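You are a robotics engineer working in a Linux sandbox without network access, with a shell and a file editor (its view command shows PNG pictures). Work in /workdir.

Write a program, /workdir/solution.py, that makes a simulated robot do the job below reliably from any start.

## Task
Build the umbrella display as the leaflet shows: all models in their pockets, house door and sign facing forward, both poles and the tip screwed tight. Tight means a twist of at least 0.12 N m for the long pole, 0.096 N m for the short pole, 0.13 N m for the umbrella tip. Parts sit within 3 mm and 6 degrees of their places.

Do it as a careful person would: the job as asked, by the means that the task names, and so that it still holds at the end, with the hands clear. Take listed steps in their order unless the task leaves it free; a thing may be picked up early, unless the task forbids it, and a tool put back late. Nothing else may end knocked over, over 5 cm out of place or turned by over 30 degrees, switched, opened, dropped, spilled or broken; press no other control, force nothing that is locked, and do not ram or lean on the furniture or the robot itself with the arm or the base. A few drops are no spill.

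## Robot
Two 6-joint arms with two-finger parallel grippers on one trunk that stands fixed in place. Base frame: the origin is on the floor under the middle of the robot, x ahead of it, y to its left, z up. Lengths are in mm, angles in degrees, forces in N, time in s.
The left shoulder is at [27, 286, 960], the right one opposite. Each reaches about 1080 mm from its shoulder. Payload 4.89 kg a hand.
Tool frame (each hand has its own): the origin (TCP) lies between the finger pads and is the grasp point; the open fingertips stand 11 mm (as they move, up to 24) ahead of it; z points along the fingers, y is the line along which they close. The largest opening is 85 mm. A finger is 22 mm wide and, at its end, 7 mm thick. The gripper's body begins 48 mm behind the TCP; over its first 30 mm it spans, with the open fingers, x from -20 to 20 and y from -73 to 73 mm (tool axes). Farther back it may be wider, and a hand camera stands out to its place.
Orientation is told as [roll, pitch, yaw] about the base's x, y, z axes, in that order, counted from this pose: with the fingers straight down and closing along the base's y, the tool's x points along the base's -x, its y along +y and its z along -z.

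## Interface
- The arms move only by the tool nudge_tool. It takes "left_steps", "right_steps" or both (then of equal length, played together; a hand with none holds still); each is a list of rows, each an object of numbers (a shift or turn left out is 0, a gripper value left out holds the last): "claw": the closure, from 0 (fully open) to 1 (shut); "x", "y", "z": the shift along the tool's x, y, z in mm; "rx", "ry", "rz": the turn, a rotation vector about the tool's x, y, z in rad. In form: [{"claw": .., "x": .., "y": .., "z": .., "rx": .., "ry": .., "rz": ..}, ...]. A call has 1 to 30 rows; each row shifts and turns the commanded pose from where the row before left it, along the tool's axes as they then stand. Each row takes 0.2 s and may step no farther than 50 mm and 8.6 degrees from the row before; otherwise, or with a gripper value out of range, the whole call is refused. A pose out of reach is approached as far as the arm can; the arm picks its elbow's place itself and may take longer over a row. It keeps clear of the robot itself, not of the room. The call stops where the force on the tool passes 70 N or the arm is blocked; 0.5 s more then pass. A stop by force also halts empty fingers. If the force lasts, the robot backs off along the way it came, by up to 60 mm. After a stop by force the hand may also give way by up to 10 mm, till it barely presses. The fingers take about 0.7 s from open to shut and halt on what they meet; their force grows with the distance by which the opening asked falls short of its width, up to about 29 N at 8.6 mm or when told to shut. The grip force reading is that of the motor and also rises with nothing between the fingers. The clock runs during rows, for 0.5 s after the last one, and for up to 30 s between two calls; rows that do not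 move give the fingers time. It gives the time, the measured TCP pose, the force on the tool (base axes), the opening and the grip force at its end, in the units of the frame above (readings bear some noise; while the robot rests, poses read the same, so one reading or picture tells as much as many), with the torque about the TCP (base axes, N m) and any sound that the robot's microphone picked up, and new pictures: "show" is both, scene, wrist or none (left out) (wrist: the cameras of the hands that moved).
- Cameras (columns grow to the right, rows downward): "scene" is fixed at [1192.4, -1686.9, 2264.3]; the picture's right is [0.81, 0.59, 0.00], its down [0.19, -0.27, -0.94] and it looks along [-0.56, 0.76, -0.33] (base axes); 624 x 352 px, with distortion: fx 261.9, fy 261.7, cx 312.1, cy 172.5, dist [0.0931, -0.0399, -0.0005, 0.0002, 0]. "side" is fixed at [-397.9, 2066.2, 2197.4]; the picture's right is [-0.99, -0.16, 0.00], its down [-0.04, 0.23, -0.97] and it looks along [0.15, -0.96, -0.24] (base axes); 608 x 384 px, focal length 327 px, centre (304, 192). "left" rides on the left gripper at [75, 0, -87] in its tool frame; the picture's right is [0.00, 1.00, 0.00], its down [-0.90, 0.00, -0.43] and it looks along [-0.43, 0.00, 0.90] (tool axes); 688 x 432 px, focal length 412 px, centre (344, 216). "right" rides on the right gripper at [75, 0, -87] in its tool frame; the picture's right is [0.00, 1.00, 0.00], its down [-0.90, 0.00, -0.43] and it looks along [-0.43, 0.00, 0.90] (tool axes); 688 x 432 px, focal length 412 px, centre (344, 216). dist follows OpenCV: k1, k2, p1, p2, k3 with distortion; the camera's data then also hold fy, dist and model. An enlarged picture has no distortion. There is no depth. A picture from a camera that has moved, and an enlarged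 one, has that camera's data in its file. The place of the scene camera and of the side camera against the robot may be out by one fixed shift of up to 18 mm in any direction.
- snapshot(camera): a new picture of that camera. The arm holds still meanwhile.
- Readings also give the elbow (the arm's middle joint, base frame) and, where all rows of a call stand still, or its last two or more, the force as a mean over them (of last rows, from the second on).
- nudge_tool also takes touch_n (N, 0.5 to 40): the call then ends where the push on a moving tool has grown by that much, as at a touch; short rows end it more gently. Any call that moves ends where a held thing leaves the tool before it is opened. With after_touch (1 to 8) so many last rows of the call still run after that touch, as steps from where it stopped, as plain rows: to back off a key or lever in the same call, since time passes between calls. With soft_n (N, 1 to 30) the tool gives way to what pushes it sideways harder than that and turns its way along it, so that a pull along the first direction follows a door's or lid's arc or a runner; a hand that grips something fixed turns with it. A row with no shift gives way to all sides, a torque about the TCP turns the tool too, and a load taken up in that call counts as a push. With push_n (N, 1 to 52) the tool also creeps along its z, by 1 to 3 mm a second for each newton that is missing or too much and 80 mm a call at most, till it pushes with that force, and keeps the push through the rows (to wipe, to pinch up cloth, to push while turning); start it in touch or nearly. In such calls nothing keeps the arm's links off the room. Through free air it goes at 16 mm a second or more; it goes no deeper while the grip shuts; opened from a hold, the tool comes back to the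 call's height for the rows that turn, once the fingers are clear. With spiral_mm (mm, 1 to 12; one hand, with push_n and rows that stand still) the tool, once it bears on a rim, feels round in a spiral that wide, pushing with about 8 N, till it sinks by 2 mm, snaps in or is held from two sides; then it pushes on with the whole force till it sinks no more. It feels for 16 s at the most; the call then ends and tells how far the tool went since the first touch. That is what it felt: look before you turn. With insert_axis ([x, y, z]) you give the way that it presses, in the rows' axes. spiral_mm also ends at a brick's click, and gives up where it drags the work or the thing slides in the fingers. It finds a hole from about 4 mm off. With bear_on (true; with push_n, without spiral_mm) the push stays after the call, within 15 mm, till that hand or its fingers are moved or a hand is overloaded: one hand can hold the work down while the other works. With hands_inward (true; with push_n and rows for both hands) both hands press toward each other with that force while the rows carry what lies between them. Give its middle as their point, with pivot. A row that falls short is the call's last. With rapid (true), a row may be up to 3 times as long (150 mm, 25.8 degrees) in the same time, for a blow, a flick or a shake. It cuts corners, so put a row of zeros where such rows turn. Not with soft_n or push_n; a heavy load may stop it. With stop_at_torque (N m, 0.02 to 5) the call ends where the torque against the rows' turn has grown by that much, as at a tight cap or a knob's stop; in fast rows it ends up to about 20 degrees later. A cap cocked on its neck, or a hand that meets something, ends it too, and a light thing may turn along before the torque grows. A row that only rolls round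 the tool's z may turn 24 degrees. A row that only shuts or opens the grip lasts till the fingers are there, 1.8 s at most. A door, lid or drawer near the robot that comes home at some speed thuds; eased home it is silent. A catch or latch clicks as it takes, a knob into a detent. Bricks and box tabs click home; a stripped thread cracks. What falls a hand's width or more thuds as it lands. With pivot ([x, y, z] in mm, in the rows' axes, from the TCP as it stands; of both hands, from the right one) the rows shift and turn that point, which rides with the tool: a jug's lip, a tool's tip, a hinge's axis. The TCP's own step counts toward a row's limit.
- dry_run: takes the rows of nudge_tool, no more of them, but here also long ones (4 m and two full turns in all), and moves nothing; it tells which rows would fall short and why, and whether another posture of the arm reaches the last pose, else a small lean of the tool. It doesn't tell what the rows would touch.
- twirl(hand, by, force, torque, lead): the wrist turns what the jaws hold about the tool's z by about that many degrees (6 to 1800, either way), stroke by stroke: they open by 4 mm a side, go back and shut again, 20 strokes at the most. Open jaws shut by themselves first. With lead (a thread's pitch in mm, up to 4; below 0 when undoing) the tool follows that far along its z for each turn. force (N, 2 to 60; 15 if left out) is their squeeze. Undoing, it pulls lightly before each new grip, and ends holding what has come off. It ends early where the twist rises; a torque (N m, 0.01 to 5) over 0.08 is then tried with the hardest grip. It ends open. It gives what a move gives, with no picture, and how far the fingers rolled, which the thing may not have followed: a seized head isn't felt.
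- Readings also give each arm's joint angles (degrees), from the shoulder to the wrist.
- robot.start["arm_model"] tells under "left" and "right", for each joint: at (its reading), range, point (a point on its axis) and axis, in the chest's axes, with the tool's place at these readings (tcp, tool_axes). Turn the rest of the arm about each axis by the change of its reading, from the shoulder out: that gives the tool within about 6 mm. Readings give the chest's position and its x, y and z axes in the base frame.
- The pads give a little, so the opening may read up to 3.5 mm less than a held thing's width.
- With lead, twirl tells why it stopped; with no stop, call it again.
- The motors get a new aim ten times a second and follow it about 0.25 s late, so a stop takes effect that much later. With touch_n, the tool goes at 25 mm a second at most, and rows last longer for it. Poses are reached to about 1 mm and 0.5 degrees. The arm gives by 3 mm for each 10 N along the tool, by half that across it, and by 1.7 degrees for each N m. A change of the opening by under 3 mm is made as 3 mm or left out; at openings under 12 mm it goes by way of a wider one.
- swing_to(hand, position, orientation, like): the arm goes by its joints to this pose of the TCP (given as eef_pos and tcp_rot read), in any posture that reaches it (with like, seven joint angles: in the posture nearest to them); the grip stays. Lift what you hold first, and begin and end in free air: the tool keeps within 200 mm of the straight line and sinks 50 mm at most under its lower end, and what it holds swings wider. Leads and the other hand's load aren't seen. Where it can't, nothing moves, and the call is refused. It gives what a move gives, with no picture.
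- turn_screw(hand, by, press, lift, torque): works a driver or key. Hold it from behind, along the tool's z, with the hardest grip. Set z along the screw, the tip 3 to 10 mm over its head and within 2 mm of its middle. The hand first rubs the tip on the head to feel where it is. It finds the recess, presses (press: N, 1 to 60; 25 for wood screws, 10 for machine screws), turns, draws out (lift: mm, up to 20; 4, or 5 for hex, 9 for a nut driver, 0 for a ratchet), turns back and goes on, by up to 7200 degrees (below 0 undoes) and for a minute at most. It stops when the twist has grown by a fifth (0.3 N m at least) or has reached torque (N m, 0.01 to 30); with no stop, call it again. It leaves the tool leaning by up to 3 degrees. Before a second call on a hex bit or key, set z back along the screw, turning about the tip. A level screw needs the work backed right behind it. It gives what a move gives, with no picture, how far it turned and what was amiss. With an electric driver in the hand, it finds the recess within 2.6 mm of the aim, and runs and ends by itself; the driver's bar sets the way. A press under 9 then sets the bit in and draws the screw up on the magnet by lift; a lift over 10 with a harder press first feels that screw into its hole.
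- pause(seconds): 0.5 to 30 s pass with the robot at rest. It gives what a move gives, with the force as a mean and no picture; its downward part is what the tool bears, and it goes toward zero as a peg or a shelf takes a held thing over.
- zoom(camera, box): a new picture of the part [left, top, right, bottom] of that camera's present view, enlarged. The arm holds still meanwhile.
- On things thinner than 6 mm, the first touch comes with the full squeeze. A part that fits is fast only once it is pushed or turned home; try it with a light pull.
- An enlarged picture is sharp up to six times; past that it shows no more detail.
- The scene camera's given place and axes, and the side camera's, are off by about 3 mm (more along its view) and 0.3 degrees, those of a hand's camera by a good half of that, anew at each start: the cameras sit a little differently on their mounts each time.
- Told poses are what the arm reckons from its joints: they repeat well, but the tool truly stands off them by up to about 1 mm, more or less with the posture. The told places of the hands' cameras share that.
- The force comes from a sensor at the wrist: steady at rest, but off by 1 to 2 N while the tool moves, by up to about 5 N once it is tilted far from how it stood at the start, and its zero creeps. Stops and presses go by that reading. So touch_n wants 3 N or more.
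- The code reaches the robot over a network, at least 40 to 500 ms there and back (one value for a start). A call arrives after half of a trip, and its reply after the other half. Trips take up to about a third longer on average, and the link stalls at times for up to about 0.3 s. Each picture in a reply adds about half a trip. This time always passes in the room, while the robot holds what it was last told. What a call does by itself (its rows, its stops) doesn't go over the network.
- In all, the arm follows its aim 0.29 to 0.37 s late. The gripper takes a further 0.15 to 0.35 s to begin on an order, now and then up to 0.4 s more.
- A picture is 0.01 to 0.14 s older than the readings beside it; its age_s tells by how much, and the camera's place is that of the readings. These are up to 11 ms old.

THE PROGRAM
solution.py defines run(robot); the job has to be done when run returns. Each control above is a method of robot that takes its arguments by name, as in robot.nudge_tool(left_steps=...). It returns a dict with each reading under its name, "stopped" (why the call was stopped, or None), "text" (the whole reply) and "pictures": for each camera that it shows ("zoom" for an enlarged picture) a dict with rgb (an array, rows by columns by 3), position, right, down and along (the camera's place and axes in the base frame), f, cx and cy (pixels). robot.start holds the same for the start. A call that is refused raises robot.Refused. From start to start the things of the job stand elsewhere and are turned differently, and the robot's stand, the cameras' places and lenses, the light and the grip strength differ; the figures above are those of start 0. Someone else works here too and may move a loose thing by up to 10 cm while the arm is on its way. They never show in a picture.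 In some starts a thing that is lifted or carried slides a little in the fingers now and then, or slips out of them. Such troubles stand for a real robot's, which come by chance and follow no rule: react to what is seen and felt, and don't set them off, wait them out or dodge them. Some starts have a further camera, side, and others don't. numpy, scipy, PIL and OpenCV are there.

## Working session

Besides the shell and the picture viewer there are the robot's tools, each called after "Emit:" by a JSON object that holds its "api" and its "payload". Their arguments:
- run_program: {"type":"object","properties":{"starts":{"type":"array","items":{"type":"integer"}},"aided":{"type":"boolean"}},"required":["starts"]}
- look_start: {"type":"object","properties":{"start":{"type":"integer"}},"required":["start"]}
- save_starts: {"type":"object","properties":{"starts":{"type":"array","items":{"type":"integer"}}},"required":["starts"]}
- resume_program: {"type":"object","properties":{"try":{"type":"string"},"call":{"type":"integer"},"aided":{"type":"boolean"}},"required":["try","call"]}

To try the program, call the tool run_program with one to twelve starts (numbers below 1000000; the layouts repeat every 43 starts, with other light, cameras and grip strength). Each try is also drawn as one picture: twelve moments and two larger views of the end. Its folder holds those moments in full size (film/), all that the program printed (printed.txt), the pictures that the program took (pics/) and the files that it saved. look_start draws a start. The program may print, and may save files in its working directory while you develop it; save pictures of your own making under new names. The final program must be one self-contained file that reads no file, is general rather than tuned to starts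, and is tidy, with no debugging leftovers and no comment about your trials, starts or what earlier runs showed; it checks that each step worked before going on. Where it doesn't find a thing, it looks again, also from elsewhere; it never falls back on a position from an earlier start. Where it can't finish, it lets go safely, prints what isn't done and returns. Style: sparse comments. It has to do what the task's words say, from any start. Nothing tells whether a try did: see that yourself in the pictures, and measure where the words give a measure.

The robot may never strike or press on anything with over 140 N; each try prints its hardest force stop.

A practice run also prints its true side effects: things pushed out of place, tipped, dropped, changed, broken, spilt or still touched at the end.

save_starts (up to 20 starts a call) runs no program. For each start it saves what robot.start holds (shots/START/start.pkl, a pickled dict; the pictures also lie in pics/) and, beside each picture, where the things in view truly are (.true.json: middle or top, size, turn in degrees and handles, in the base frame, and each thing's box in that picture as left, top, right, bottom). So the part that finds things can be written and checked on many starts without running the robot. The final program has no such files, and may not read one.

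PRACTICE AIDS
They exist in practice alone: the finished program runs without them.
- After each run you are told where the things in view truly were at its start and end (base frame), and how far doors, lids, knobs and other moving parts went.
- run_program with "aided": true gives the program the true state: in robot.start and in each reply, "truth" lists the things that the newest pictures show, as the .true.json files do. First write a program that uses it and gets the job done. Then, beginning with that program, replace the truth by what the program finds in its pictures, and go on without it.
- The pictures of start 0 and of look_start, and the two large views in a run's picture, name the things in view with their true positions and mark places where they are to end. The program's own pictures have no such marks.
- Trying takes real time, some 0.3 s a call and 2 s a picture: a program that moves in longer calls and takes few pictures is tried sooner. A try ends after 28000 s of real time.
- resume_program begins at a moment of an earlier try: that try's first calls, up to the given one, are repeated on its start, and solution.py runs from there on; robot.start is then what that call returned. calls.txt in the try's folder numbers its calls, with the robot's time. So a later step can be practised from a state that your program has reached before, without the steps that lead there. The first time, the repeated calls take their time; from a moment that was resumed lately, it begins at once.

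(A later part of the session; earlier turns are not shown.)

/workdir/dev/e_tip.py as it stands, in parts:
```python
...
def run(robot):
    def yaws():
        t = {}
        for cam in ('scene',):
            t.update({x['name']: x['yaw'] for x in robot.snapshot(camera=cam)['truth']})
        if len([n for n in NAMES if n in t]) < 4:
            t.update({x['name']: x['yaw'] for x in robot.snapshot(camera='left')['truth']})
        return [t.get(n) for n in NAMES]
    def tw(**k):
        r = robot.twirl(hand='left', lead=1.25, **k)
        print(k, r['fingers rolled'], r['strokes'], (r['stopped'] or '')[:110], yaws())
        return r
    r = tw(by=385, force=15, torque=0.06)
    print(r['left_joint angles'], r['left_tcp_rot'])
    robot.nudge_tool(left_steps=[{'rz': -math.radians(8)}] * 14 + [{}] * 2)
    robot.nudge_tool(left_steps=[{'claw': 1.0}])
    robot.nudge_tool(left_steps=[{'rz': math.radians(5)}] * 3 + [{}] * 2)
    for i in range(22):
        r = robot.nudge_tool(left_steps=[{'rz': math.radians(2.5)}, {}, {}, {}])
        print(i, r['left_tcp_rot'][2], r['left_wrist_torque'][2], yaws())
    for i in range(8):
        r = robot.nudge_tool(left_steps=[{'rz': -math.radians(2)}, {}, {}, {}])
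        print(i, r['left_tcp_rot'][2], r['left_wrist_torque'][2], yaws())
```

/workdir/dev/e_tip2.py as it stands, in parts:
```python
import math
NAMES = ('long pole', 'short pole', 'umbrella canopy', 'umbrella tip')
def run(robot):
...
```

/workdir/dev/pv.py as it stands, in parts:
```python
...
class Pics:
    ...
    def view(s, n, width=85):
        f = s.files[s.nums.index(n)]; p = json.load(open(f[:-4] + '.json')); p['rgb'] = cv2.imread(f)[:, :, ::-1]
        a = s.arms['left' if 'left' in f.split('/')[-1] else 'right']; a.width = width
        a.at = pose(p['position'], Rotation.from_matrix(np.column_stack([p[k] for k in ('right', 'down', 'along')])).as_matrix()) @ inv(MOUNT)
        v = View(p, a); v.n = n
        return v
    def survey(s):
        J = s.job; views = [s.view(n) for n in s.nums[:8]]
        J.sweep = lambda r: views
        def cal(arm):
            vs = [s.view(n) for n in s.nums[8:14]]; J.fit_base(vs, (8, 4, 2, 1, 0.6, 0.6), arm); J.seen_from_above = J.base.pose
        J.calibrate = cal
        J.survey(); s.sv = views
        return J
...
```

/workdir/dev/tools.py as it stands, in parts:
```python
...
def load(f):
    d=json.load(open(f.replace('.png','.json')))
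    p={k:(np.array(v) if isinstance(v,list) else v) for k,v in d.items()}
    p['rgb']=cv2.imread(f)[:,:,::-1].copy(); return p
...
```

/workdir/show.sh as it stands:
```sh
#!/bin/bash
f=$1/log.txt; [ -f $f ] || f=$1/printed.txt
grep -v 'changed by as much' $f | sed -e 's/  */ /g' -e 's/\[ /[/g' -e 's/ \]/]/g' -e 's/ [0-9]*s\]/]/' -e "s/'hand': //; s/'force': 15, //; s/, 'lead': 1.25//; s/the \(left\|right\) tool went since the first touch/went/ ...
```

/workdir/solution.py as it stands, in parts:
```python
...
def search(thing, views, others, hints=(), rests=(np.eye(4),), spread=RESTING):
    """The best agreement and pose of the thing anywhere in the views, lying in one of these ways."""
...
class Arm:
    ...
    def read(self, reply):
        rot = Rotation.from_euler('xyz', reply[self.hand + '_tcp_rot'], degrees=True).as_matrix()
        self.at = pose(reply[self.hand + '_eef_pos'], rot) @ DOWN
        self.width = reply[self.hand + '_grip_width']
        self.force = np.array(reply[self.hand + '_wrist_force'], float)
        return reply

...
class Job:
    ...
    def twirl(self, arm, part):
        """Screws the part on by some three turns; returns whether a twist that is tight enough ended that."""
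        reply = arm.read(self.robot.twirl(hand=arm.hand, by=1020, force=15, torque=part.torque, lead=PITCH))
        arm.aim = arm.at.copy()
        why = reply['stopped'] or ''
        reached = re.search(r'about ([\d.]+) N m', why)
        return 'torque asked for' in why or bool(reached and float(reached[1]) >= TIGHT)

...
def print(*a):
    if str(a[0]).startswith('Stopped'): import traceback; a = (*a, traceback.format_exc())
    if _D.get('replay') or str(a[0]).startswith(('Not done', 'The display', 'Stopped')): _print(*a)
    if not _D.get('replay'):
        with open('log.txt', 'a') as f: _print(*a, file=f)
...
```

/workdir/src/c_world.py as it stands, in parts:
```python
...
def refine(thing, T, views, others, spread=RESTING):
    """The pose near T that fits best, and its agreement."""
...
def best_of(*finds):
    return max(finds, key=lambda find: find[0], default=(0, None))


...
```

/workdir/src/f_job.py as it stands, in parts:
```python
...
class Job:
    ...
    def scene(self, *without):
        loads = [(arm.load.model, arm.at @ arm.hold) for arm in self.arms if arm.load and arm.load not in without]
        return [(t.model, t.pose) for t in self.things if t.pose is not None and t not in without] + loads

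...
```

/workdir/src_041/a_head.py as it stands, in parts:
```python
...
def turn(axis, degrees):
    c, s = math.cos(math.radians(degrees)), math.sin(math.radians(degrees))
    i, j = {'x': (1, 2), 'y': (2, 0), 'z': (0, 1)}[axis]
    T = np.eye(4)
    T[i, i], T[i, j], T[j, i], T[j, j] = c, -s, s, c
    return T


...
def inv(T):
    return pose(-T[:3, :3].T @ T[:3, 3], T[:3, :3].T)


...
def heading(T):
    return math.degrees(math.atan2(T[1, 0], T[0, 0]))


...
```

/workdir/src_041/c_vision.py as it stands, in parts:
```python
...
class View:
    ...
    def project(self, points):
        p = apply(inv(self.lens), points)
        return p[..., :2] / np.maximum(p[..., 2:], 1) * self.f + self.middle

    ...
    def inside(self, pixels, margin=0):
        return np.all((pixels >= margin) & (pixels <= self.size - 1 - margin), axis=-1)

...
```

```bash
cd /workdir; cat /tmp/sv.txt | cut -c1-220; ./show.sh runs/045_start40 | sed -n '/== canopy/,$p' | cut -c1-170; cat dev/twirls.py; cat dev/x_yaw.py
```

```text
037_start133 [] l1/70 l0/126 l1/104 l1/126 l0/73 l1/114 l0/126 l0/84 l2/21
037_start134 [] l0/126 l0/119 l0/104 l1/120 l0/116 r2/99 l1/105 l0/84 l6/114
037_start136 [] l0/126 l0/125 l1/116 l1/118 l0/44 r2/89 r2/105 l0/91 l6/91
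037_start137 [] l0/120 l0/84 l1/92 l1/126 l0/126 r2/105 l1/105 l0/84 r3/26
037_start138 [] l1/100 l0/88 l0/83 l0/115 l0/66 l0/120 l0/126 l0/83 l7/82
037_start139 ['sign 0.27 [740. 196. 760.]', 'car 0.33 [575.  19. 756.]', 'foot ring 0.41 [528.  89. 745.]'] l1/126 l0/126 l1/107 l0/126 l0/111 r2/95 r2/105 l0/98 l6/104
037_start140 ['boat 0.36 [592.  96. 756.]', 'sign 0.17 [603. 331. 760.]', 'car 0.41 [628. -31. 756.]', 'canopy 0.16 [802. 394. 768.]'] l0/126 l0/126 l1/83 l0/121 l0/98 l0/126 l0/126 l0/84 l8/56
037_start141 ['car 0.44 [591. 138. 756.]', 'foot ring 0.33 [610. 385. 745.]', 'canopy 0.36 [828. 381. 769.]'] l0/126 l0/115 l0/83 l0/119 l0/59 r2/101 l1/105 l0/84 l6/91
037_start142 ['house 0.37 [614. 153. 764.]', 'boat 0.38 [626. -46. 756.]', 'sign 0.03 [643. 451. 761.]', 'car 0.42 [765.  42. 756.]', 'foot ring 0.44 [605. 225. 745.]', 'canopy 0.35 [782. 449. 769.]'] l0/126 l0/102 l0/66
037_start143 ['canopy 0.40 [734. 287. 769.]'] l1/104 l0/78 l0/96 l0/102 l0/83 l1/105 l0/120 l0/105 l0/86
037_start144 [] l0/104 l0/118 l0/104 l1/126 l0/125 r2/84 r2/89 l0/105 r8/86
037_start145 [] l0/104 l0/111 l0/93 l0/122 l0/50 l0/118 l0/112 l0/63 l6/48
041_start148 ['boat 0.32 [463. 120. 757.]', 'sign 0.27 [667. 322. 760.]', 'foot ring 0.38 [535. 271. 746.]', 'tip 0.40 [312.  40. 750.]'] l0/84 l1/99 l0/101 l1/72 l0/90 l0/88 l0/104 l0/105 l8/61
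041_start149 ['car 0.35 [617. 198. 756.]', 'canopy 0.31 [826. 390. 768.]'] l1/126 l0/110 l0/83 l1/118 l0/126 l1/105 l1/104 l0/84 l3*/41
041_start151 [] l1/125 l0/126 l0/104 l0/126 r2/94 r2/75 r2/84 l0/91 l6/103
041_start152 ['house 0.44 [ 983. -104.  765.]', 'boat 0.38 [ 693. -104.  757.]', 'canopy 0.30 [696. 355. 770.]'] r3*/54 l0/126 l1/104 l1/118 l0/77 l1/105 l0/116 l0/104 l6/89
041_start153 [] l1/85 l0/118 l0/83 l1/125 l0/93 l0/116 l0/126 l0/84 -*/70
041_start155 [] l0/126 l0/125 l0/104 r2/105 l0/103 r2/105 l1/105 l0/89 r11*/36
041_start156 ['car 0.41 [522.  29. 756.]'] l1/126 l0/112 l1/83 l0/122 l0/104 l1/105 l1/108 l0/95 r7*/27
041_start157 ['boat 0.27 [873. 151. 755.]', 'foot ring 0.18 [554. 427. 746.]', 'canopy 0.23 [707. 450. 769.]'] l1/126 l0/96 l1/104 l0/117 l0/73 l0/126 l0/126 l0/84 l6/119
041_start158 [] l1/126 l0/126 l1/125 l0/126 l0/103 l1/105 l1/105 l0/84 l6/119
041_start159 ['boat 0.38 [714. -17. 756.]', 'canopy 0.28 [814. 388. 768.]'] l0/87 l0/126 l1/83 l1/126 l0/120 l1/105 l1/105 l0/84 l6/126
041_start160 ['sign 0.10 [577. 375. 760.]', 'canopy 0.25 [773. 401. 768.]'] l0/104 l1/126 l1/83 l1/104 l0/74 l0/116 l0/120 l0/84 l6/123
041_start172 ['sign 0.12 [582. 318. 760.]', 'car 0.36 [613. 135. 757.]', 'canopy 0.13 [794. 385. 768.]'] l1/62 l0/126 l1/94 l0/126 l0/116 l0/116 l0/122 l0/84 l2/51
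043_start32 [] l1/126 l0/105 l1/104 l0/126 l0/120 l1/105 l1/105 l0/103 l6/102
043_start33 ['boat 0.38 [576. 115. 756.]', 'sign 0.11 [652. 403. 760.]', 'canopy 0.36 [808. 314. 769.]'] l1/120 l0/119 l1/84 l0/126 l0/113 l1/105 l1/105 l0/89 l2/112
043_start34 [] l0/116 r8/38 l1/126 l0/126 l0/126 r2/89 r2/103 l0/105 r3*/48
043_start35 [] l1/126 l0/112 l1/104 l0/104 l0/78 l1/105 l1/105 l0/105 l6/107
043_start36 [] l1/126 l0/111 l0/105 l0/126 l0/50 l1/105 l1/105 l0/84 r8/54
043_start37 [] l1/53 l1/81 r2/84 r2/94 l2/65 l0/99 l0/105 r2/57 l7/23
043_start38 ['boat 0.39 [618.  30. 757.]', 'car 0.24 [591. 317. 757.]', 'foot ring 0.22 [595. 424. 745.]', 'canopy 0.19 [835. 408. 768.]', 'tip 0.44 [584. 117. 750.]'] l1/116 l0/126 l1/84 l1/93 l0/72 r2/84 l1/84 l0/78 l6
043_start39 [] l0/126 l0/126 l1/104 l1/119 l0/85 l1/105 l0/118 l0/84 l0*/59
043_start40 ['tip perched'] l0/126 l0/126 l1/93 l0/112 l0/126 r2/105 l1/105 l0/91 l8/126
043_start41 [] l0/118 l1/105 l1/125 l1/111 l0/99 r2/91 r2/99 l0/105 l6/117
043_start42 ['tip 0.43 [924. 149. 750.]'] l1/126 r2/114 l0/104 l1/126 l0/107 r2/105 l1/105 l0/105 l4*/56
044_start118 [] l1/126 l0/104 l1/104 l0/126 l0/119 l1/105 l1/105 l0/105 l6/102
044_start120 ['boat 0.43 [1006. -177.  756.]'] l1/116 r8/38 l1/126 l0/126 l0/126 r2/91 r2/105 l0/105 r3*/45
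044_start126 ['tip 0.43 [589.   2. 755.]', 'tip perched'] l1/126 l0/126 l1/93 l0/111 l0/126 r2/105 l1/105 l0/91 l5/126
044_start128 [] l1/126 r2/114 l0/104 l1/126 l0/108 r2/105 l1/105 l0/105 l4*/56
044_start77 ['canopy 0.44 [786. 268. 769.]'] l1/116 r8/40 l1/126 l0/126 l0/126 r2/91 r2/105 l0/105 r3*/51
044_start83 ['boat 0.45 [630. -72. 756.]', 'sign 0.44 [908. 147. 760.]', 'canopy 0.35 [798. 318. 768.]', 'tip 0.38 [588.  -2. 756.]', 'tip perched'] l0/126 l0/126 l1/93 l0/111 l0/126 r2/105 l1/105 l0/91 l7/126
044_start85 [] l1/126 l1/114 l0/104 l1/126 l0/107 r2/105 l1/105 l0/105 l9*/58
[381] == canopy
[383] find1 0.97 l [799.1 317.7 739.9] off [264.4 -110.7 0.3 80.] err [-0. -0.3 0.9] yaw -0 tilt 0/0
[385] find2 0.87 l [798.3 317.7 741.5] off [264.4 -109.1 0.4 79.8] err [-0.7 -0.1 2.5] yaw 0 tilt 0/0
[385] plan canopy left cost 0.3 grip None 26 open 41 lean 0/0 goal [792.46 53.24 850.33]
[400] took canopy width 25.3
[402] hold stayed 1.00 same -0.9 q 0.68 est-true [0.6 -1. -0.7] tilt 0/0 off [46.7 -140.9 48.3]
[406] hold stayed 0.94 same 0.1 q 0.96 est-true [0. -0. -1.9] tilt 1/0 off [-0.3 -0.2 33.6]
[411] sink in 0.8
[412] hold stayed 0.91 same -0.1 q 0.93 est-true [0. 0.2 -1.1] tilt 1/0 off [-0.4 0. 0.8]
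[417] find1 0.95 l [790.1 54.2 851.4] off [0.7 0.2 0.5 1.5] err [0.1 -0.6 0.4] yaw -1 tilt 1/0
[419] find2 0.87 l [790.3 54.6 852.6] off [0.6 1.5 0.3 1.9] err [0.4 -0.4 1.6] yaw -0 tilt 0/0
[419] INSTALLED canopy cpu 269
[419] == tip
[421] find1 0.87 l [615.6 80.7 748.2] off [179.2 -158.9 85.5 0.] err [-0.5 0.2 0.3] yaw 0 tilt 86/86
[423] find2 0.73 l [615.3 80.4 748.6] off [178.4 -158.7 85.2 0.] err [-0.8 -0.1 0.8] yaw 0 tilt 85/86
[423] plan tip left cost 7.6 grip None 17.6 open 32.6 lean 10/75 goal [791.87 54.76 912.2]
[436] took tip width 17.6
[437] stopped: stopped in row 4 (left hand): the held thing left the tool; the commanded pose is now the measured one [627.8, 72.7, 884.1] [0.3, -0.2, -1.1]
tip: stopped in row 4 (left hand): the held thing left the tool; the commanded pose is now the measured one
[441] find1 0.87 l [660.8 53.6 748.3] off [131. -159. 89.8 0.] err [0.6 -1.3 -0.7] yaw 0 tilt 90/86
[443] find2 0.88 l [659.7 54.6 749.3] off [132.4 -157.9 88.5 0.] err [-0.7 -0.4 0.7] yaw 0 tilt 88/86
[443] plan tip left cost 8.2 grip None 17.6 open 32.6 lean 45/45 goal [792.27 53.33 912.13]
[455] took tip width 17.6
[458] hold stayed 0.59 [-0.0, -0.6, -0.0, 1.2] q 0.67 est-true [-0.7 0.3 -0.8] tilt 1/3 off [0.5 -0.3 31.6]
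[461] hold stayed 0.88 same 0.0 q 0.68 est-true [0.3 0.2 -0.8] tilt 0/2 off [-0.8 -0.3 15.9]
[467] sink in 0.6
[472] find1 0.66 l [789.3 54.8 913.1] off [0.9 4.9 0.4 0.] err [-0.8 -0.2 0.] yaw 0 tilt 0/0
[474] find2 0.61 l [789.4 54.8 913.] off [0.5 4.1 0.5 0.] err [-0.5 -0.2 -0.1] yaw 0 tilt 0/0
[484] twirl {'left', 'by': 1020, 'torque': 0.2} [('fingers rolled', 1020.0)] [790.2, 55.1, 936.2]
[485] twirl {'left', 'by': 1020, 'torque': 0.2} TIGHT [('fingers rolled', 414.0)] [790.6, 54.7, 935.1]
[490] find1 0.62 l [789.5 54.6 908.3] off [0.2 0.3 0.2 0.] err [-0.5 -0.4 0.3] yaw 0 tilt 0/0
[492] find2 0.64 l [789.4 54.3 908.7] off [0.1 0.7 1.4 0.] err [-0.6 -0.3 0.7] yaw 0 tilt 1/0
[492] INSTALLED tip cpu 289
[498] == house
[498] INSTALLED house cpu 292
[498] == boat
[498] INSTALLED boat cpu 292
[498] == sign
[498] INSTALLED sign cpu 292
[498] == car
[498] INSTALLED car cpu 292
Not done: canopy
import pickle,glob,re,sys
for d in sys.argv[1:]:
    f=open(d+'/replies.pkl','rb'); out=[]
    while True:
        try: k,kw,o=pickle.load(f)
        except EOFError: break
        if k=='twirl':
            w=o['stopped'] or '-'; m=re.search(r'about ([\d.]+)',w)
            if w!='-': out.append('%.0f/%d:%s'%(o['fingers rolled'],o['strokes'], 'T' if 'asked for' in w else m[1] if m else w[:60]))
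    print(d[-3:],' '.join(out[:16]))


def _yaws(job):
    t = {}
    for cam in ('scene', 'left'):
        t.update({x['name']: x['yaw'] for x in job.robot.snapshot(camera=cam).get('truth', [])})
    return [t.get(n) for n in ('display base', 'long pole', 'short pole', 'umbrella canopy', 'umbrella tip')]
_wrap(Job, 'screw', lambda j, r, p: _p('AFTER', p.name, _yaws(j)), lambda j, p: _p('BEFORE', p.name, _yaws(j)))
```

```bash
cd /workdir; grep -n "square_up" -A32 src_031/f_job.py | sed -n 1,90p; cat dev/x_sq.py
```

```text
def _yaws(): return [(n[-6:], _D['truth'][n]['yaw']) for n in ('display base', 'long pole', 'short pole', 'umbrella canopy', 'umbrella tip') if n in _D['truth']]
_wrap(Job, 'square_up', lambda j, r, p: _p('SQUARE', r, 'est spin %.1f' % heading(inv(j.base.pose @ p.seat) @ p.pose), _yaws()))
_wrap(Job, 'review', lambda j, r, p: _p('REVIEW', _yaws()))
_nudge = Arm.nudge
def _nudge2(self, rows, **o):
    r = _nudge(self, rows, **o)
    if 'stop_at_torque' in o or _D.get('nxt'): _p('  TURN', r['stopped'], r[self.hand + '_wrist_torque'], r[self.hand + '_tcp_rot'])
    return r
Arm.nudge = _nudge2
_wrap(Job, 'grip_in_place', lambda j, r, p: p.wide and _p('  GRIPPED', r.width, heading(r.at), r.force))
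```

```bash
cd /workdir; grep -l square_up src_0*/f_job.py runs/03[2-6]*/solution.py | head; cat > dev/t_cyaw.py <<'EOF'
import pickle, glob, re, sys
for d in sys.argv[1:]:
    f = open(d + '/replies.pkl', 'rb'); T = {}; ev = []; pend = None
    def cy(): return (T['umbrella canopy']['yaw'] - T['display base']['yaw'] + 90) % 180 - 90
    tw = []; before = None
    while True:
        try: k, kw, o = pickle.load(f)
        except EOFError: break
        for t in o.get('truth', []): T[t['name']] = t
        if k == 'twirl':
            if kw['torque'] < 0.205 and before is None and len(tw) >= 2 and T['umbrella canopy']['centre'][2] > 850: before = cy()
            w = o['stopped'] or '-'; m = re.search(r'about ([\d.]+)', w)
            if w != '-': tw.append('%.0f/%d:%s' % (o['fingers rolled'], o['strokes'], 'T' if 'asked for' in w else m[1] if m else w[:40]))
    if before is not None: print(d[5:], 'before %.0f after %.0f drag %.0f' % (before, cy(), cy() - before), ' '.join(tw), 'tip', T['umbrella tip']['yaw'] - T['display base']['yaw'])
EOF
python dev/t_cyaw.py runs/045_* runs/041_* runs/037_*; grep -h "BEFORE\|AFTER" runs/041_*/log.txt | head -80 | cut -c1-90 | paste - - | awk '{print}' | head -40
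```

```text
runs/032_start112/solution.py
runs/032_start117/solution.py
runs/032_start62/solution.py
runs/032_start63/solution.py
045_start123 before 2 after 1 drag -1 443/5:0.23 417/5:0.22 443/5:T tip -14.0
045_start126 before 1 after -5 drag -6 426/5:T 413/6:T 414/5:T tip 214.0
045_start166 before 2 after -4 drag -6 417/5:T 411/6:T 442/6:T tip -266.0
045_start209 before 2 after 0 drag -2 483/5:T 417/5:T 450/5:T tip 86.0
045_start40 before 2 after -7 drag -9 420/5:T 439/6:T 414/5:T tip 31.0
045_start83 before 2 after -3 drag -5 453/5:T 447/6:T 447/5:T tip 105.0
041_start148 before 2 after -1 drag -3 414/5:T 413/5:T 414/6:T tip 294.0
041_start149 before 1 after -3 drag -4 443/5:T 417/5:0.24 412/5:T tip 221.0
041_start151 before 3 after 0 drag -3 447/6:T 432/5:T 411/5:T tip 234.0
041_start152 before 2 after 1 drag -1 453/5:0.23 427/5:0.24 424/5:T tip 242.0
041_start153 before 2 after 2 drag 0 443/5:0.24 427/5:0.22 449/5:T tip 259.0
041_start155 before 2 after -2 drag -4 442/5:0.23 417/5:0.21 412/5:T tip 174.0
041_start156 before 2 after 0 drag -2 442/5:0.22 417/5:0.22 412/5:T tip 262.0
041_start157 before 2 after 1 drag -1 443/5:0.24 417/5:0.23 450/5:T tip 262.0
041_start158 before 0 after -3 drag -3 442/5:0.24 416/5:0.22 448/5:T tip -45.0
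041_start159 before 2 after 0 drag -2 453/5:T 442/6:0.24 448/5:T tip 244.0
041_start160 before 3 after 0 drag -3 419/5:T 423/5:T 444/5:T tip 247.0
041_start172 before 2 after 0 drag -2 443/5:0.22 427/5:0.22 449/5:T tip 127.0
037_start133 before 1 after -1 drag -2 442/5:0.23 416/5:0.21 448/5:T tip 87.0
037_start134 before 1 after 0 drag -1 417/5:T 417/5:T 429/5:T tip 261.0
037_start136 before 1 after 0 drag -1 492/5:T 410/5:T 415/5:T tip 264.0
037_start137 before 1 after -2 drag -3 443/5:T 417/5:T 413/5:T tip -47.0
037_start138 before 1 after -2 drag -3 435/6:T 416/6:T 414/5:T tip 84.0
037_start139 before 1 after -1 drag -2 412/5:T 417/5:T 437/5:T tip 232.0
037_start140 before 0 after -2 drag -2 442/5:0.23 417/5:0.22 449/5:T tip 250.0
037_start141 before 1 after -2 drag -3 427/5:0.22 417/5:0.21 450/5:T tip 249.0
037_start142 before 1 after 0 drag -1 443/5:0.23 417/5:0.23 450/5:T tip 252.0
037_start143 before 0 after 0 drag 0 440/6:T 414/7:T 415/5:T tip 46.0
037_start144 before 1 after -1 drag -2 443/5:T 417/6:T 451/5:T tip -78.0
037_start145 before 1 after -1 drag -2 442/5:0.24 417/5:0.21 448/5:T tip 250.0
[221] BEFORE long pole [-135.0, -156.0, -132.0, 15.0, None]	[237] AFTER long pole [-135.0, -158.0, None, 15.0, None]
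[282] BEFORE short pole [-135.0, -158.0, -118.0, 15.0, 142.0]	[297] AFTER short pole [-135.0, -166.0, -125.0, 15.0, None]
[380] BEFORE tip [-135.0, None, None, 47.0, -175.0]	[393] AFTER tip [-135.0, None, None, 44.0, 159.0]
[232] BEFORE long pole [-90.0, -99.0, -115.0, -90.0, -15.0]	[248] AFTER long pole [-90.0, -102.0, -115.0, -90.0, -15.0]
[291] BEFORE short pole [-90.0, -102.0, -101.0, -90.0, -15.0]	[308] AFTER short pole [-90.0, -112.0, -111.0, -90.0, -15.0]
[596] BEFORE tip [-90.0, -112.0, -111.0, -89.0, 145.0]	[611] AFTER tip [-90.0, -115.0, -114.0, -93.0, 131.0]
[279] BEFORE long pole [-90.0, -72.0, None, -21.0, -161.0]	[294] AFTER long pole [-90.0, -79.0, None, -21.0, None]
[340] BEFORE short pole [-90.0, -79.0, -137.0, -21.0, -161.0]	[355] AFTER short pole [-90.0, -87.0, -145.0, -21.0, -161.0]
[442] BEFORE tip [-90.0, -87.0, -145.0, -87.0, 159.0]	[454] AFTER tip [-90.0, -90.0, -148.0, -90.0, 144.0]
[248] BEFORE long pole [-90.0, -11.0, None, -145.0, -180.0]	[261] AFTER long pole [-90.0, -26.0, -90.0, -145.0, None]
[306] BEFORE short pole [-90.0, -26.0, -99.0, -145.0, -180.0]	[320] AFTER short pole [-90.0, -29.0, -102.0, -145.0, None]
[445] BEFORE tip [-90.0, None, None, 92.0, 161.0]	[461] AFTER tip [-90.0, None, None, 91.0, 152.0]
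[236] BEFORE long pole [-90.0, -55.0, -77.0, 0.0, None]	[249] AFTER long pole [-90.0, -59.0, -77.0, 0.0, -8.0]
[291] BEFORE short pole [-90.0, -59.0, -35.0, 0.0, None]	[304] AFTER short pole [-90.0, -68.0, -44.0, 0.0, -8.0]
[416] BEFORE tip [-90.0, -68.0, -44.0, -88.0, 179.0]	[431] AFTER tip [-90.0, -69.0, -45.0, -88.0, 169.0]
[257] BEFORE long pole [-90.0, -65.0, -87.0, -9.0, -134.0]	[273] AFTER long pole [-90.0, -82.0, -87.0, -9.0, -134.0]
[318] BEFORE short pole [-90.0, -82.0, -42.0, -9.0, None]	[334] AFTER short pole [-90.0, -92.0, -50.0, -9.0, -134.0]
[437] BEFORE tip [-90.0, None, -50.0, -88.0, 98.0]	[451] AFTER tip [-90.0, None, -54.0, -92.0, 84.0]
[224] BEFORE long pole [-90.0, -85.0, -90.0, -75.0, 33.0]	[236] AFTER long pole [-90.0, -89.0, -90.0, -75.0, 33.0]
[277] BEFORE short pole [-90.0, -89.0, -80.0, -75.0, 34.0]	[289] AFTER short pole [-90.0, -89.0, -80.0, -75.0, 34.0]
[410] BEFORE tip [-90.0, None, None, -88.0, -175.0]	[422] AFTER tip [-90.0, None, None, -90.0, 172.0]
[254] BEFORE long pole [-90.0, -81.0, -90.0, 55.0, None]	[267] AFTER long pole [-90.0, -84.0, -90.0, 55.0, None]
[310] BEFORE short pole [-90.0, -84.0, -90.0, 55.0, -95.0]	[322] AFTER short pole [-90.0, -85.0, -90.0, 55.0, None]
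[409] BEFORE tip [-90.0, -85.0, -90.0, 92.0, 172.0]	[426] AFTER tip [-90.0, -85.0, -91.0, 91.0, 172.0]
[245] BEFORE long pole [-90.0, -70.0, -90.0, -16.0, None]	[259] AFTER long pole [-90.0, -87.0, -90.0, -16.0, None]
[302] BEFORE short pole [-90.0, -87.0, -85.0, -16.0, None]	[316] AFTER short pole [-90.0, -87.0, -85.0, -16.0, None]
[498] BEFORE tip [-89.0, -86.0, -85.0, -89.0, -124.0]	[511] AFTER tip [-89.0, -89.0, -88.0, -92.0, -134.0]
[345] BEFORE long pole [-90.0, -100.0, -91.0, 27.0, None]	[358] AFTER long pole [-90.0, -104.0, -91.0, 27.0, None]
[405] BEFORE short pole [-90.0, -104.0, -130.0, 27.0, -71.0]	[418] AFTER short pole [-90.0, -115.0, -141.0, 27.0, None]
[553] BEFORE tip [-90.0, -115.0, -141.0, -88.0, 168.0]	[565] AFTER tip [-90.0, -117.0, -143.0, -90.0, 154.0]
[234] BEFORE long pole [-90.0, -149.0, -115.0, -143.0, -163.0]	[246] AFTER long pole [-90.0, -153.0, -115.0, -143.0, -163.0]
[286] BEFORE short pole [-90.0, -153.0, -120.0, -143.0, -163.0]	[300] AFTER short pole [-90.0, -154.0, -119.0, -143.0, -163.0]
[382] BEFORE tip [-90.0, -154.0, -119.0, -87.0, 171.0]	[394] AFTER tip [-90.0, -155.0, -122.0, -90.0, 157.0]
[240] BEFORE long pole [-90.0, -86.0, -105.0, -161.0, 27.0]	[254] AFTER long pole [-90.0, -87.0, -105.0, -161.0, 27.0]
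[292] BEFORE short pole [-90.0, -87.0, -94.0, -161.0, 27.0]	[305] AFTER short pole [-90.0, -89.0, -96.0, -161.0, 27.0]
[387] BEFORE tip [-90.0, -89.0, -96.0, 92.0, 48.0]	[400] AFTER tip [-90.0, -90.0, -97.0, 90.0, 37.0]
```

```bash
cd /workdir; cat > /tmp/t7.py <<'EOF'
import pickle, sys
for d in sys.argv[1:]:
    f = open(d + '/replies.pkl', 'rb'); last = None; T = {}; i = -1; on = False
    print('#', d)
    while True:
        try: k, kw, o = pickle.load(f)
        except EOFError: break
        i += 1
        for t in o.get('truth', []): T[t['name']] = t
        if k == 'twirl':
            on = True
            if o['stopped']: print(i, 'twirl', kw['torque'], o['fingers rolled'], o['strokes'], o['stopped'][:110], o[kw['hand'] + '_eef_pos'])
        now = [(n, t['yaw']) for n, t in sorted(T.items()) if n in ('long pole', 'short pole', 'umbrella canopy', 'umbrella tip') and abs(t['centre'][0] - T['display base']['centre'][0]) < 30 and abs(t['centre'][1] - T['display base']['centre'][1]) < 30]
        if on and now != last: print('   ', i, now); last = now
EOF
python /tmp/t7.py runs/045_start{40,126,83,166,123}; grep -n "def square_up" -B2 -A30 runs/032_start112/solution.py
```

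```text
# runs/045_start40
    308 [('long pole', 5.0)]
309 twirl 0.26 420.0 5 the twist at the wrist rose to the torque asked for [790.1, 54.5, 840.6]
    309 [('long pole', -60.0)]
    332 [('long pole', -60.0), ('short pole', -11.0)]
    345 [('long pole', -60.0), ('short pole', -12.0)]
    362 [('long pole', -60.0), ('short pole', 49.0)]
363 twirl 0.26 439.0 6 the twist at the wrist rose to the torque asked for [789.6, 54.8, 898.1]
    363 [('long pole', -71.0), ('short pole', -33.0)]
    403 [('long pole', -71.0), ('short pole', -33.0), ('umbrella canopy', 92.0)]
    456 [('long pole', -71.0), ('short pole', -33.0), ('umbrella canopy', 92.0), ('umbrella tip', -34.0)]
    459 [('long pole', -71.0), ('short pole', -33.0), ('umbrella canopy', 92.0), ('umbrella tip', -35.0)]
    462 [('long pole', -71.0), ('short pole', -33.0), ('umbrella canopy', 92.0), ('umbrella tip', -34.0)]
    484 [('long pole', -71.0), ('short pole', -33.0), ('umbrella canopy', 92.0), ('umbrella tip', 19.0)]
485 twirl 0.2 414.0 5 the twist at the wrist rose to the torque asked for [790.6, 54.7, 935.1]
    485 [('long pole', -75.0), ('short pole', -33.0), ('umbrella canopy', 83.0), ('umbrella tip', -59.0)]
# runs/045_start126
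    294 [('long pole', 5.0)]
295 twirl 0.26 426.0 5 the twist at the wrist rose to the torque asked for [789.8, 55.0, 841.2]
    295 [('long pole', -58.0)]
    321 [('long pole', -58.0), ('short pole', -50.0)]
    347 [('long pole', -58.0), ('short pole', -51.0)]
    348 [('long pole', -58.0), ('short pole', 9.0)]
349 twirl 0.26 413.0 6 the twist at the wrist rose to the torque asked for [789.5, 55.2, 897.8]
    349 [('long pole', -61.0), ('short pole', -50.0)]
    389 [('long pole', -61.0), ('short pole', -50.0), ('umbrella canopy', 92.0)]
    397 [('long pole', -61.0), ('short pole', -50.0), ('umbrella canopy', 91.0)]
    421 [('long pole', -61.0), ('short pole', -50.0), ('umbrella canopy', 91.0), ('umbrella tip', 135.0)]
    423 [('long pole', -61.0), ('short pole', -50.0), ('umbrella canopy', 91.0), ('umbrella tip', 136.0)]
    424 [('long pole', -61.0), ('short pole', -50.0), ('umbrella canopy', 91.0), ('umbrella tip', 135.0)]
    428 [('long pole', -61.0), ('short pole', -50.0), ('umbrella canopy', 91.0), ('umbrella tip', 136.0)]
    447 [('long pole', -61.0), ('short pole', -50.0), ('umbrella canopy', 91.0), ('umbrella tip', -163.0)]
448 twirl 0.2 414.0 5 the twist at the wrist rose to the torque asked for [790.7, 54.7, 936.1]
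    448 [('long pole', -64.0), ('short pole', -50.0), ('umbrella canopy', 85.0), ('umbrella tip', 124.0)]
# runs/045_start83
    274 [('long pole', 2.0)]
275 twirl 0.26 453.0 5 the twist at the wrist rose to the torque asked for [791.0, 54.7, 842.3]
    275 [('long pole', -62.0)]
    300 [('long pole', -62.0), ('short pole', -21.0)]
    302 [('long pole', -62.0), ('short pole', -20.0)]
    303 [('long pole', -62.0), ('short pole', -21.0)]
    311 [('long pole', -62.0), ('short pole', -20.0)]
    312 [('long pole', -62.0), ('short pole', -21.0)]
    327 [('long pole', -62.0), ('short pole', 40.0)]
328 twirl 0.26 447.0 6 the twist at the wrist rose to the torque asked for [790.3, 54.9, 895.3]
    328 [('long pole', -73.0), ('short pole', -30.0)]
    366 [('long pole', -73.0), ('short pole', -30.0), ('umbrella canopy', 92.0)]
    374 [('long pole', -73.0), ('short pole', -30.0), ('umbrella canopy', 85.0)]
    376 [('long pole', -73.0), ('short pole', -30.0), ('umbrella canopy', 92.0)]
    408 [('long pole', -73.0), ('short pole', -30.0), ('umbrella canopy', 92.0), ('umbrella tip', 23.0)]
    416 [('long pole', -73.0), ('short pole', -30.0), ('umbrella canopy', 92.0), ('umbrella tip', 22.0)]
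    434 [('long pole', -73.0), ('short pole', -30.0), ('umbrella canopy', 92.0), ('umbrella tip', 83.0)]
435 twirl 0.2 447.0 5 the twist at the wrist rose to the torque asked for [790.5, 55.2, 937.4]
    435 [('long pole', -76.0), ('short pole', -30.0), ('umbrella canopy', 87.0), ('umbrella tip', 15.0)]
# runs/045_start166
1754-        return False
1755-
1756:    def square_up(self, part):
1757-        """Turns a part back that the poles have dragged round; returns whether there is no more to be done."""
1758-        part.fixed = False
1759-        views = self.overview()
1760-        self.fit_base(views)
1761-        score, T = refine(part, part.pose, views, self.scene(part))
1762-        seat = self.base.pose @ part.seat
1763-        spin = heading(inv(seat) @ T) if score > GOOD else heading(inv(seat) @ part.pose)
1764-        part.pose, part.fixed = seat @ turn('z', spin), True
1765-        error = 90 - (spin + 90) % 180
1766-        if abs(error) < 3 or score < GOOD:
1767-            return True
1768-        arm = self.grip_in_place(part)
1769-        way = [arm.aim @ turn('z', -error * k / 8) for k in range(1, 9)]
1770-        clamped = arm.follow(way, stop_at_torque=LOOSE)
1771-        arm.grip(part.grips[0].width + 14)
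1772-        self.rise(arm)
1773-        return bool(clamped)
1774-
1775-    def persist(self, step, part):
1776-        """Repeats the step, recovering from troubles, till it is done; returns whether it is."""
1777-        self.current, trouble, patience, done = part, None, ATTEMPTS, False
1778-        while patience > 0 and not done:
1779-            patience -= 1
1780-            try:
1781-                if trouble:
1782-                    self.recover()
1783-                if isinstance(trouble, BaseLost):
1784-                    self.find_base()
1785-                trouble = None
1786-                done = step(part)Traceback (most recent call last):
  File "/tmp/t7.py", line 13, in <module>
    now = [(n, t['yaw']) for n, t in sorted(T.items()) if n in ('long pole', 'short pole', 'umbrella canopy', 'umbrella tip') and abs(t['centre'][0] - T['display base']['centre'][0]) < 30 and abs(t['centre'][1] - T['display base']['centre'][1]) < 30]
                                                                                                                                                       ~^^^^^^^^^^^^^^^^
KeyError: 'display base'
```

```bash
cd /workdir; cat dev/e_tip4.py; sed -n 478,487p runs/045_start40/calls.txt; sed -n 357,365p runs/045_start40/calls.txt
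```

```text
import math
import numpy as np
NAMES = ('umbrella canopy', 'umbrella tip')
def run(robot):
    def yaws():
        t = {}
        for cam in ('scene', 'left'):
            t.update({x['name']: x['yaw'] for x in robot.snapshot(camera=cam)['truth']})
            if all(n in t for n in NAMES): break
        return [t.get(n) for n in NAMES]
    def still(n=3):
        return np.mean([robot.nudge_tool(left_steps=[{}])['left_wrist_torque'][2] for _ in range(n)]).round(3)
    def steps(n, d):
        out = []
        for i in range(n):
            r = robot.nudge_tool(left_steps=[{'rz': math.radians(d)}])
            out.append('%.0f:%.2f %s' % (r['left_tcp_rot'][2], r['left_wrist_torque'][2], '%.0f,%.0f' % tuple(y or 999 for y in yaws())))
        print(' | '.join(out))
    print(yaws(), 'open', still(6), robot.start['left_joint angles'])
    robot.nudge_tool(left_steps=[{'claw': 1.0}])
    print('shut', still(4), yaws())
    steps(12, 2)
    robot.nudge_tool(left_steps=[{'claw': 0.7}])
    print('open', still(6))
    for tq in (0.2, 0.2):
        r = robot.twirl(hand='left', by=400, force=15, torque=tq, lead=1.25)
        print(r['fingers rolled'], r['stopped'], yaws())
478 1296.7 s nudge_tool
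479 1299.9 s nudge_tool
480 1301.1 s nudge_tool
481 1302.3 s nudge_tool
482 1303.6 s nudge_tool
483 1305.2 s nudge_tool
484 1367.6 s twirl
485 1412.9 s twirl
486 1414.3 s nudge_tool
487 1416.3 s nudge_tool
357 941.6 s nudge_tool
358 942.8 s nudge_tool
359 944.2 s nudge_tool
360 945.4 s nudge_tool
361 947.1 s nudge_tool
362 1011.5 s twirl
363 1065.6 s twirl
364 1066.8 s nudge_tool
365 1068.9 s nudge_tool
```

```bash
cd /workdir; cat > dev/e_tip5.py <<'EOF'
import math
import numpy as np
NAMES = ('long pole', 'umbrella canopy', 'umbrella tip')
def run(robot):
    def yaws():
        t = {}
        for cam in ('scene', 'left', 'right'):
            t.update({x['name']: x['yaw'] for x in robot.snapshot(camera=cam)['truth']})
            if all(n in t for n in NAMES): break
        return [t.get(n) for n in NAMES]
    print(yaws())
    r = robot.twirl(hand='left', by=1020, force=FORCE, torque=TQ, lead=1.25)
    print(FORCE, TQ, r['fingers rolled'], r['strokes'], r['stopped'], yaws())
    robot.nudge_tool(left_steps=[{'claw': 1.0}])
    out = []
    for i in range(12):
        r = robot.nudge_tool(left_steps=[{'rz': math.radians(2)}])
        out.append('%.2f %s' % (r['left_wrist_torque'][2], yaws()[-1]))
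    print(' | '.join(out))
EOF
(cat dev/e_tip5.py; echo "FORCE, TQ = 15, 0.17") > solution.py
```

```text
(no output)
```

Emit:
{"api": "resume_program", "payload": {"try": "045_start40", "call": 484, "aided": true}}

```text
start 40: the program ran to its end; ended at 1431 s after 28 calls; force stops 0; side effects: ud tip is still touched; picture: runs/046_start40/film.png
truly, at the start (base frame, mm): display house middle [721.0, -142.0, 763.0], turned -145.0 degrees; display boat middle [632.0, -71.0, 755.0], turned 2.0 degrees; display car middle [594.0, -171.0, 755.0], turned -110.0 degrees; display sign middle [909.0, 148.0, 760.0], turned 99.0 degrees; foot ring middle [596.0, 1.0, 745.0], turned -113.0 degrees; umbrella canopy middle [799.0, 318.0, 768.0], turned -170.0 degrees; long pole middle [826.0, -212.0, 789.0], turned -75.0 degrees; short pole middle [813.0, -161.0, 788.0], turned -75.0 degrees; umbrella tip middle [596.0, 9.0, 759.0], turned 6.0 degrees; memory stick middle [725.0, 475.0, 773.0], turned -90.0 degrees; display base middle [770.0, 55.0, 759.0], turned -90.0 degrees; pole board middle [813.0, -161.0, 753.0], turned -75.0 degrees; driving monitor middle [695.0, 530.0, 768.0], turned -90.0 degrees; antenna middle [795.0, 475.0, 778.0], turned -90.0 degrees; plug-in holder middle [760.0, 508.0, 750.0], turned -90.0 degrees; driving monitor middle [760.0, 530.0, 768.0], turned -90.0 degrees
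truly, at the end (base frame, mm): display house middle [802.0, 109.0, 777.0], turned -90.0 degrees; display boat middle [804.0, 3.0, 769.0], turned -90.0 degrees; display car middle [744.0, 55.0, 769.0], turned -90.0 degrees; display sign middle [701.0, 55.0, 774.0], turned -90.0 degrees; foot ring middle [790.0, 56.0, 765.0], turned 107.0 degrees; umbrella canopy middle [791.0, 55.0, 879.0], turned 80.0 degrees; umbrella tip middle [790.0, 55.0, 923.0], turned -61.0 degrees; display base middle [770.0, 55.0, 759.0], turned -90.0 degrees; leaflet middle [1054.0, 6.0, 873.0], turned -90.0 degrees; pole board middle [813.0, -162.0, 753.0], turned -75.0 degrees; antenna middle [795.0, 475.0, 778.0], turned -90.0 degrees
[-71.0, 92.0, 19.0]
15 0.17 414.0 5 the twist at the wrist rose to the torque asked for [-74.0, 89.0, -51.0]
0.15 -52.0 | 0.17 -54.0 | 0.16 -56.0 | 0.25 -56.0 | 0.27 -57.0 | 0.30 -57.0 | 0.27 -58.0 | 0.31 -59.0 | 0.31 -59.0 | 0.26 -60.0 | 0.28 -61.0 | 0.22 -61.0
```

```bash
cd /workdir; python - <<'EOF'
s = open('dev/e_tip5.py').read()
s = s.replace("NAMES = ('long pole', ", "NAMES = ('long pole', 'short pole', ")
s = s.replace("    print(yaws())\n", "    robot.swing_to(hand='right', position=[600, -230, 1000], orientation=[90, 0, 0])\n    robot.swing_to(hand='right', position=[640, -220, 850], orientation=[90, 0, 0])\n    print(yaws())\n")
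s = s.replace("yaws()[-1]))", "[int(y or 0) for y in yaws()]))").replace("range(12)", "range(8)")
open('dev/e_tip5.py', 'w').write(s)
EOF
(cat dev/e_tip5.py; echo "FORCE, TQ = 15, 0.2") > solution.py
```

```text
(no output)
```

Emit:
{"api": "resume_program", "payload": {"try": "045_start40", "call": 484, "aided": true}}

```text
start 40: the program ran to its end; ended at 1430 s after 24 calls; force stops 0; side effects: ud tip is still touched; picture: runs/047_start40/film.png
truly, at the start (base frame, mm): display house middle [721.0, -142.0, 763.0], turned -145.0 degrees; display boat middle [632.0, -71.0, 755.0], turned 2.0 degrees; display car middle [594.0, -171.0, 755.0], turned -110.0 degrees; display sign middle [909.0, 148.0, 760.0], turned 99.0 degrees; foot ring middle [596.0, 1.0, 745.0], turned -113.0 degrees; umbrella canopy middle [799.0, 318.0, 768.0], turned -170.0 degrees; long pole middle [826.0, -212.0, 789.0], turned -75.0 degrees; short pole middle [813.0, -161.0, 788.0], turned -75.0 degrees; umbrella tip middle [596.0, 9.0, 759.0], turned 6.0 degrees; memory stick middle [725.0, 475.0, 773.0], turned -90.0 degrees; display base middle [770.0, 55.0, 759.0], turned -90.0 degrees; pole board middle [813.0, -161.0, 753.0], turned -75.0 degrees; driving monitor middle [695.0, 530.0, 768.0], turned -90.0 degrees; antenna middle [795.0, 475.0, 778.0], turned -90.0 degrees; plug-in holder middle [760.0, 508.0, 750.0], turned -90.0 degrees; driving monitor middle [760.0, 530.0, 768.0], turned -90.0 degrees
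truly, at the end (base frame, mm): display house middle [802.0, 109.0, 777.0], turned -90.0 degrees; display boat middle [804.0, 3.0, 769.0], turned -90.0 degrees; display car middle [744.0, 55.0, 769.0], turned -90.0 degrees; display sign middle [701.0, 55.0, 774.0], turned -90.0 degrees; foot ring middle [790.0, 56.0, 765.0], turned 107.0 degrees; umbrella canopy middle [791.0, 55.0, 879.0], turned 80.0 degrees; long pole middle [790.0, 55.0, 809.0], turned -78.0 degrees; short pole middle [790.0, 55.0, 879.0], turned -44.0 degrees; umbrella tip middle [790.0, 55.0, 923.0], turned -64.0 degrees; display base middle [770.0, 55.0, 759.0], turned -90.0 degrees; pole board middle [813.0, -162.0, 753.0], turned -75.0 degrees; leaflet middle [1054.0, 6.0, 873.0], turned -90.0 degrees; antenna middle [795.0, 475.0, 778.0], turned -90.0 degrees
[-71.0, -33.0, 92.0, 19.0]
15 0.2 420.0 5 the twist at the wrist rose to the torque asked for [-75.0, -41.0, 84.0, -59.0]
0.26 [-75, -42, 83, -60] | 0.29 [-76, -42, 83, -61] | 0.29 [-76, -43, 82, -61] | 0.29 [-76, -43, 82, -62] | 0.30 [-77, -43, 81, -62] | 0.26 [-77, -44, 81, -63] | 0.26 [-77, -44, 80, -64] | 0.26 [-78, -44, 80, -64]
```

```bash
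cd /workdir; cat runs/044_start77/printed.txt; cat > /tmp/t8.py <<'EOF'
exec(open('/workdir/dev/pv.py').read())
P = Pics('044_start77'); J = P.survey(); c = J.umbrella[3]
for p in J.models + J.umbrella[:3]: p.pose, p.fixed = J.base.pose @ p.seat, True
J.umbrella[4].pose = None
seat = J.base.pose @ c.seat
for n in P.nums[-45:]:
    v = P.view(n, 85)
    if not v.inside(v.project(seat[:3, 3])): continue
    s, T = best_of(*(refine(c, seat @ turn('z', a), [v], J.scene(c), (3, 3, 8, 1, 1, 8)) for a in (0, 6)))
    print(n, v.arm.hand, '%.2f' % s, tw(inv(seat) @ T), round(heading(v.tool), 1))
EOF
python /tmp/t8.py
```

```text
car: stopped in row 4 (left hand): the held thing left the tool; the commanded pose is now the measured one
canopy: stopped in row 9 (left hand): the held thing left the tool; the commanded pose is now the measured one
The display is built.
385 right 0.00 [-1.3  0.   1.2  0.   0.   1.6] -160.1
397 left 0.00 [ 0.2  0.6 -0.5  0.  -0.   5.9] -150.0
399 left 0.00 [ 0.4  0.9  0.1  0.1 -0.   7. ] 105.2
402 left 0.00 [-0.2  0.5 -1.6 -0.  -0.   5.7] 159.6
415 left 0.00 [ 0.5  0.7  1.6  0.1 -0.   1.1] 135.5
418 left 0.00 [-0.8  0.5 -0.6  0.1  0.  -1.2] -119.7
420 left 0.00 [-0.1  0.4  0.4  0.  -0.   2.1] -120.2
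422 left 0.00 [ 0.9  0.6 -1.   0.  -0.   5.4] 119.5
424 left 0.00 [ 0.3 -0.6 -3.6 -0.  -0.   7. ] 14.7
460 left 0.02 [ 1.7  1.4  5.4 -0.  -0.  -2.8] 106.9
464 left 0.16 [-2.7  4.2  2.8  0.2  0.2  1.6] 106.9
471 left 0.75 [-0.2 -0.3  0.7 -0.2 -0.5  1.3] 106.9
477 left 0.94 [-0.  -0.5 -0.1 -0.2 -0.4  1.2] 90.8
479 left 0.88 [-0.5 -0.5  0.   0.4  0.2  1.1] -164.5
541 left 0.83 [-0.5 -0.3  0.2  0.4  0.2  1.1] -164.8
543 left 0.87 [-0.5 -0.9  0.  -0.1  0.4  1.2] -59.9
546 left 0.79 [-0.3 -0.3  0.4  0.1 -0.1  1.2] 160.0
560 left 0.83 [-0.2 -0.1  0.2  0.3 -0.1  5.1] 165.9
563 left 0.91 [ 0.4 -0.7 -0.3 -0.3 -0.4  5. ] 60.8
565 left 0.88 [-0.3 -0.4  0.9  0.4  0.4  4.9] -134.9
567 left 0.75 [-0.9 -2.1  1.5  0.1  0.   5.3] -178.6
569 left 0.88 [ 0.3 -0.3  0.4 -0.1 -0.4  5. ] 120.1
```

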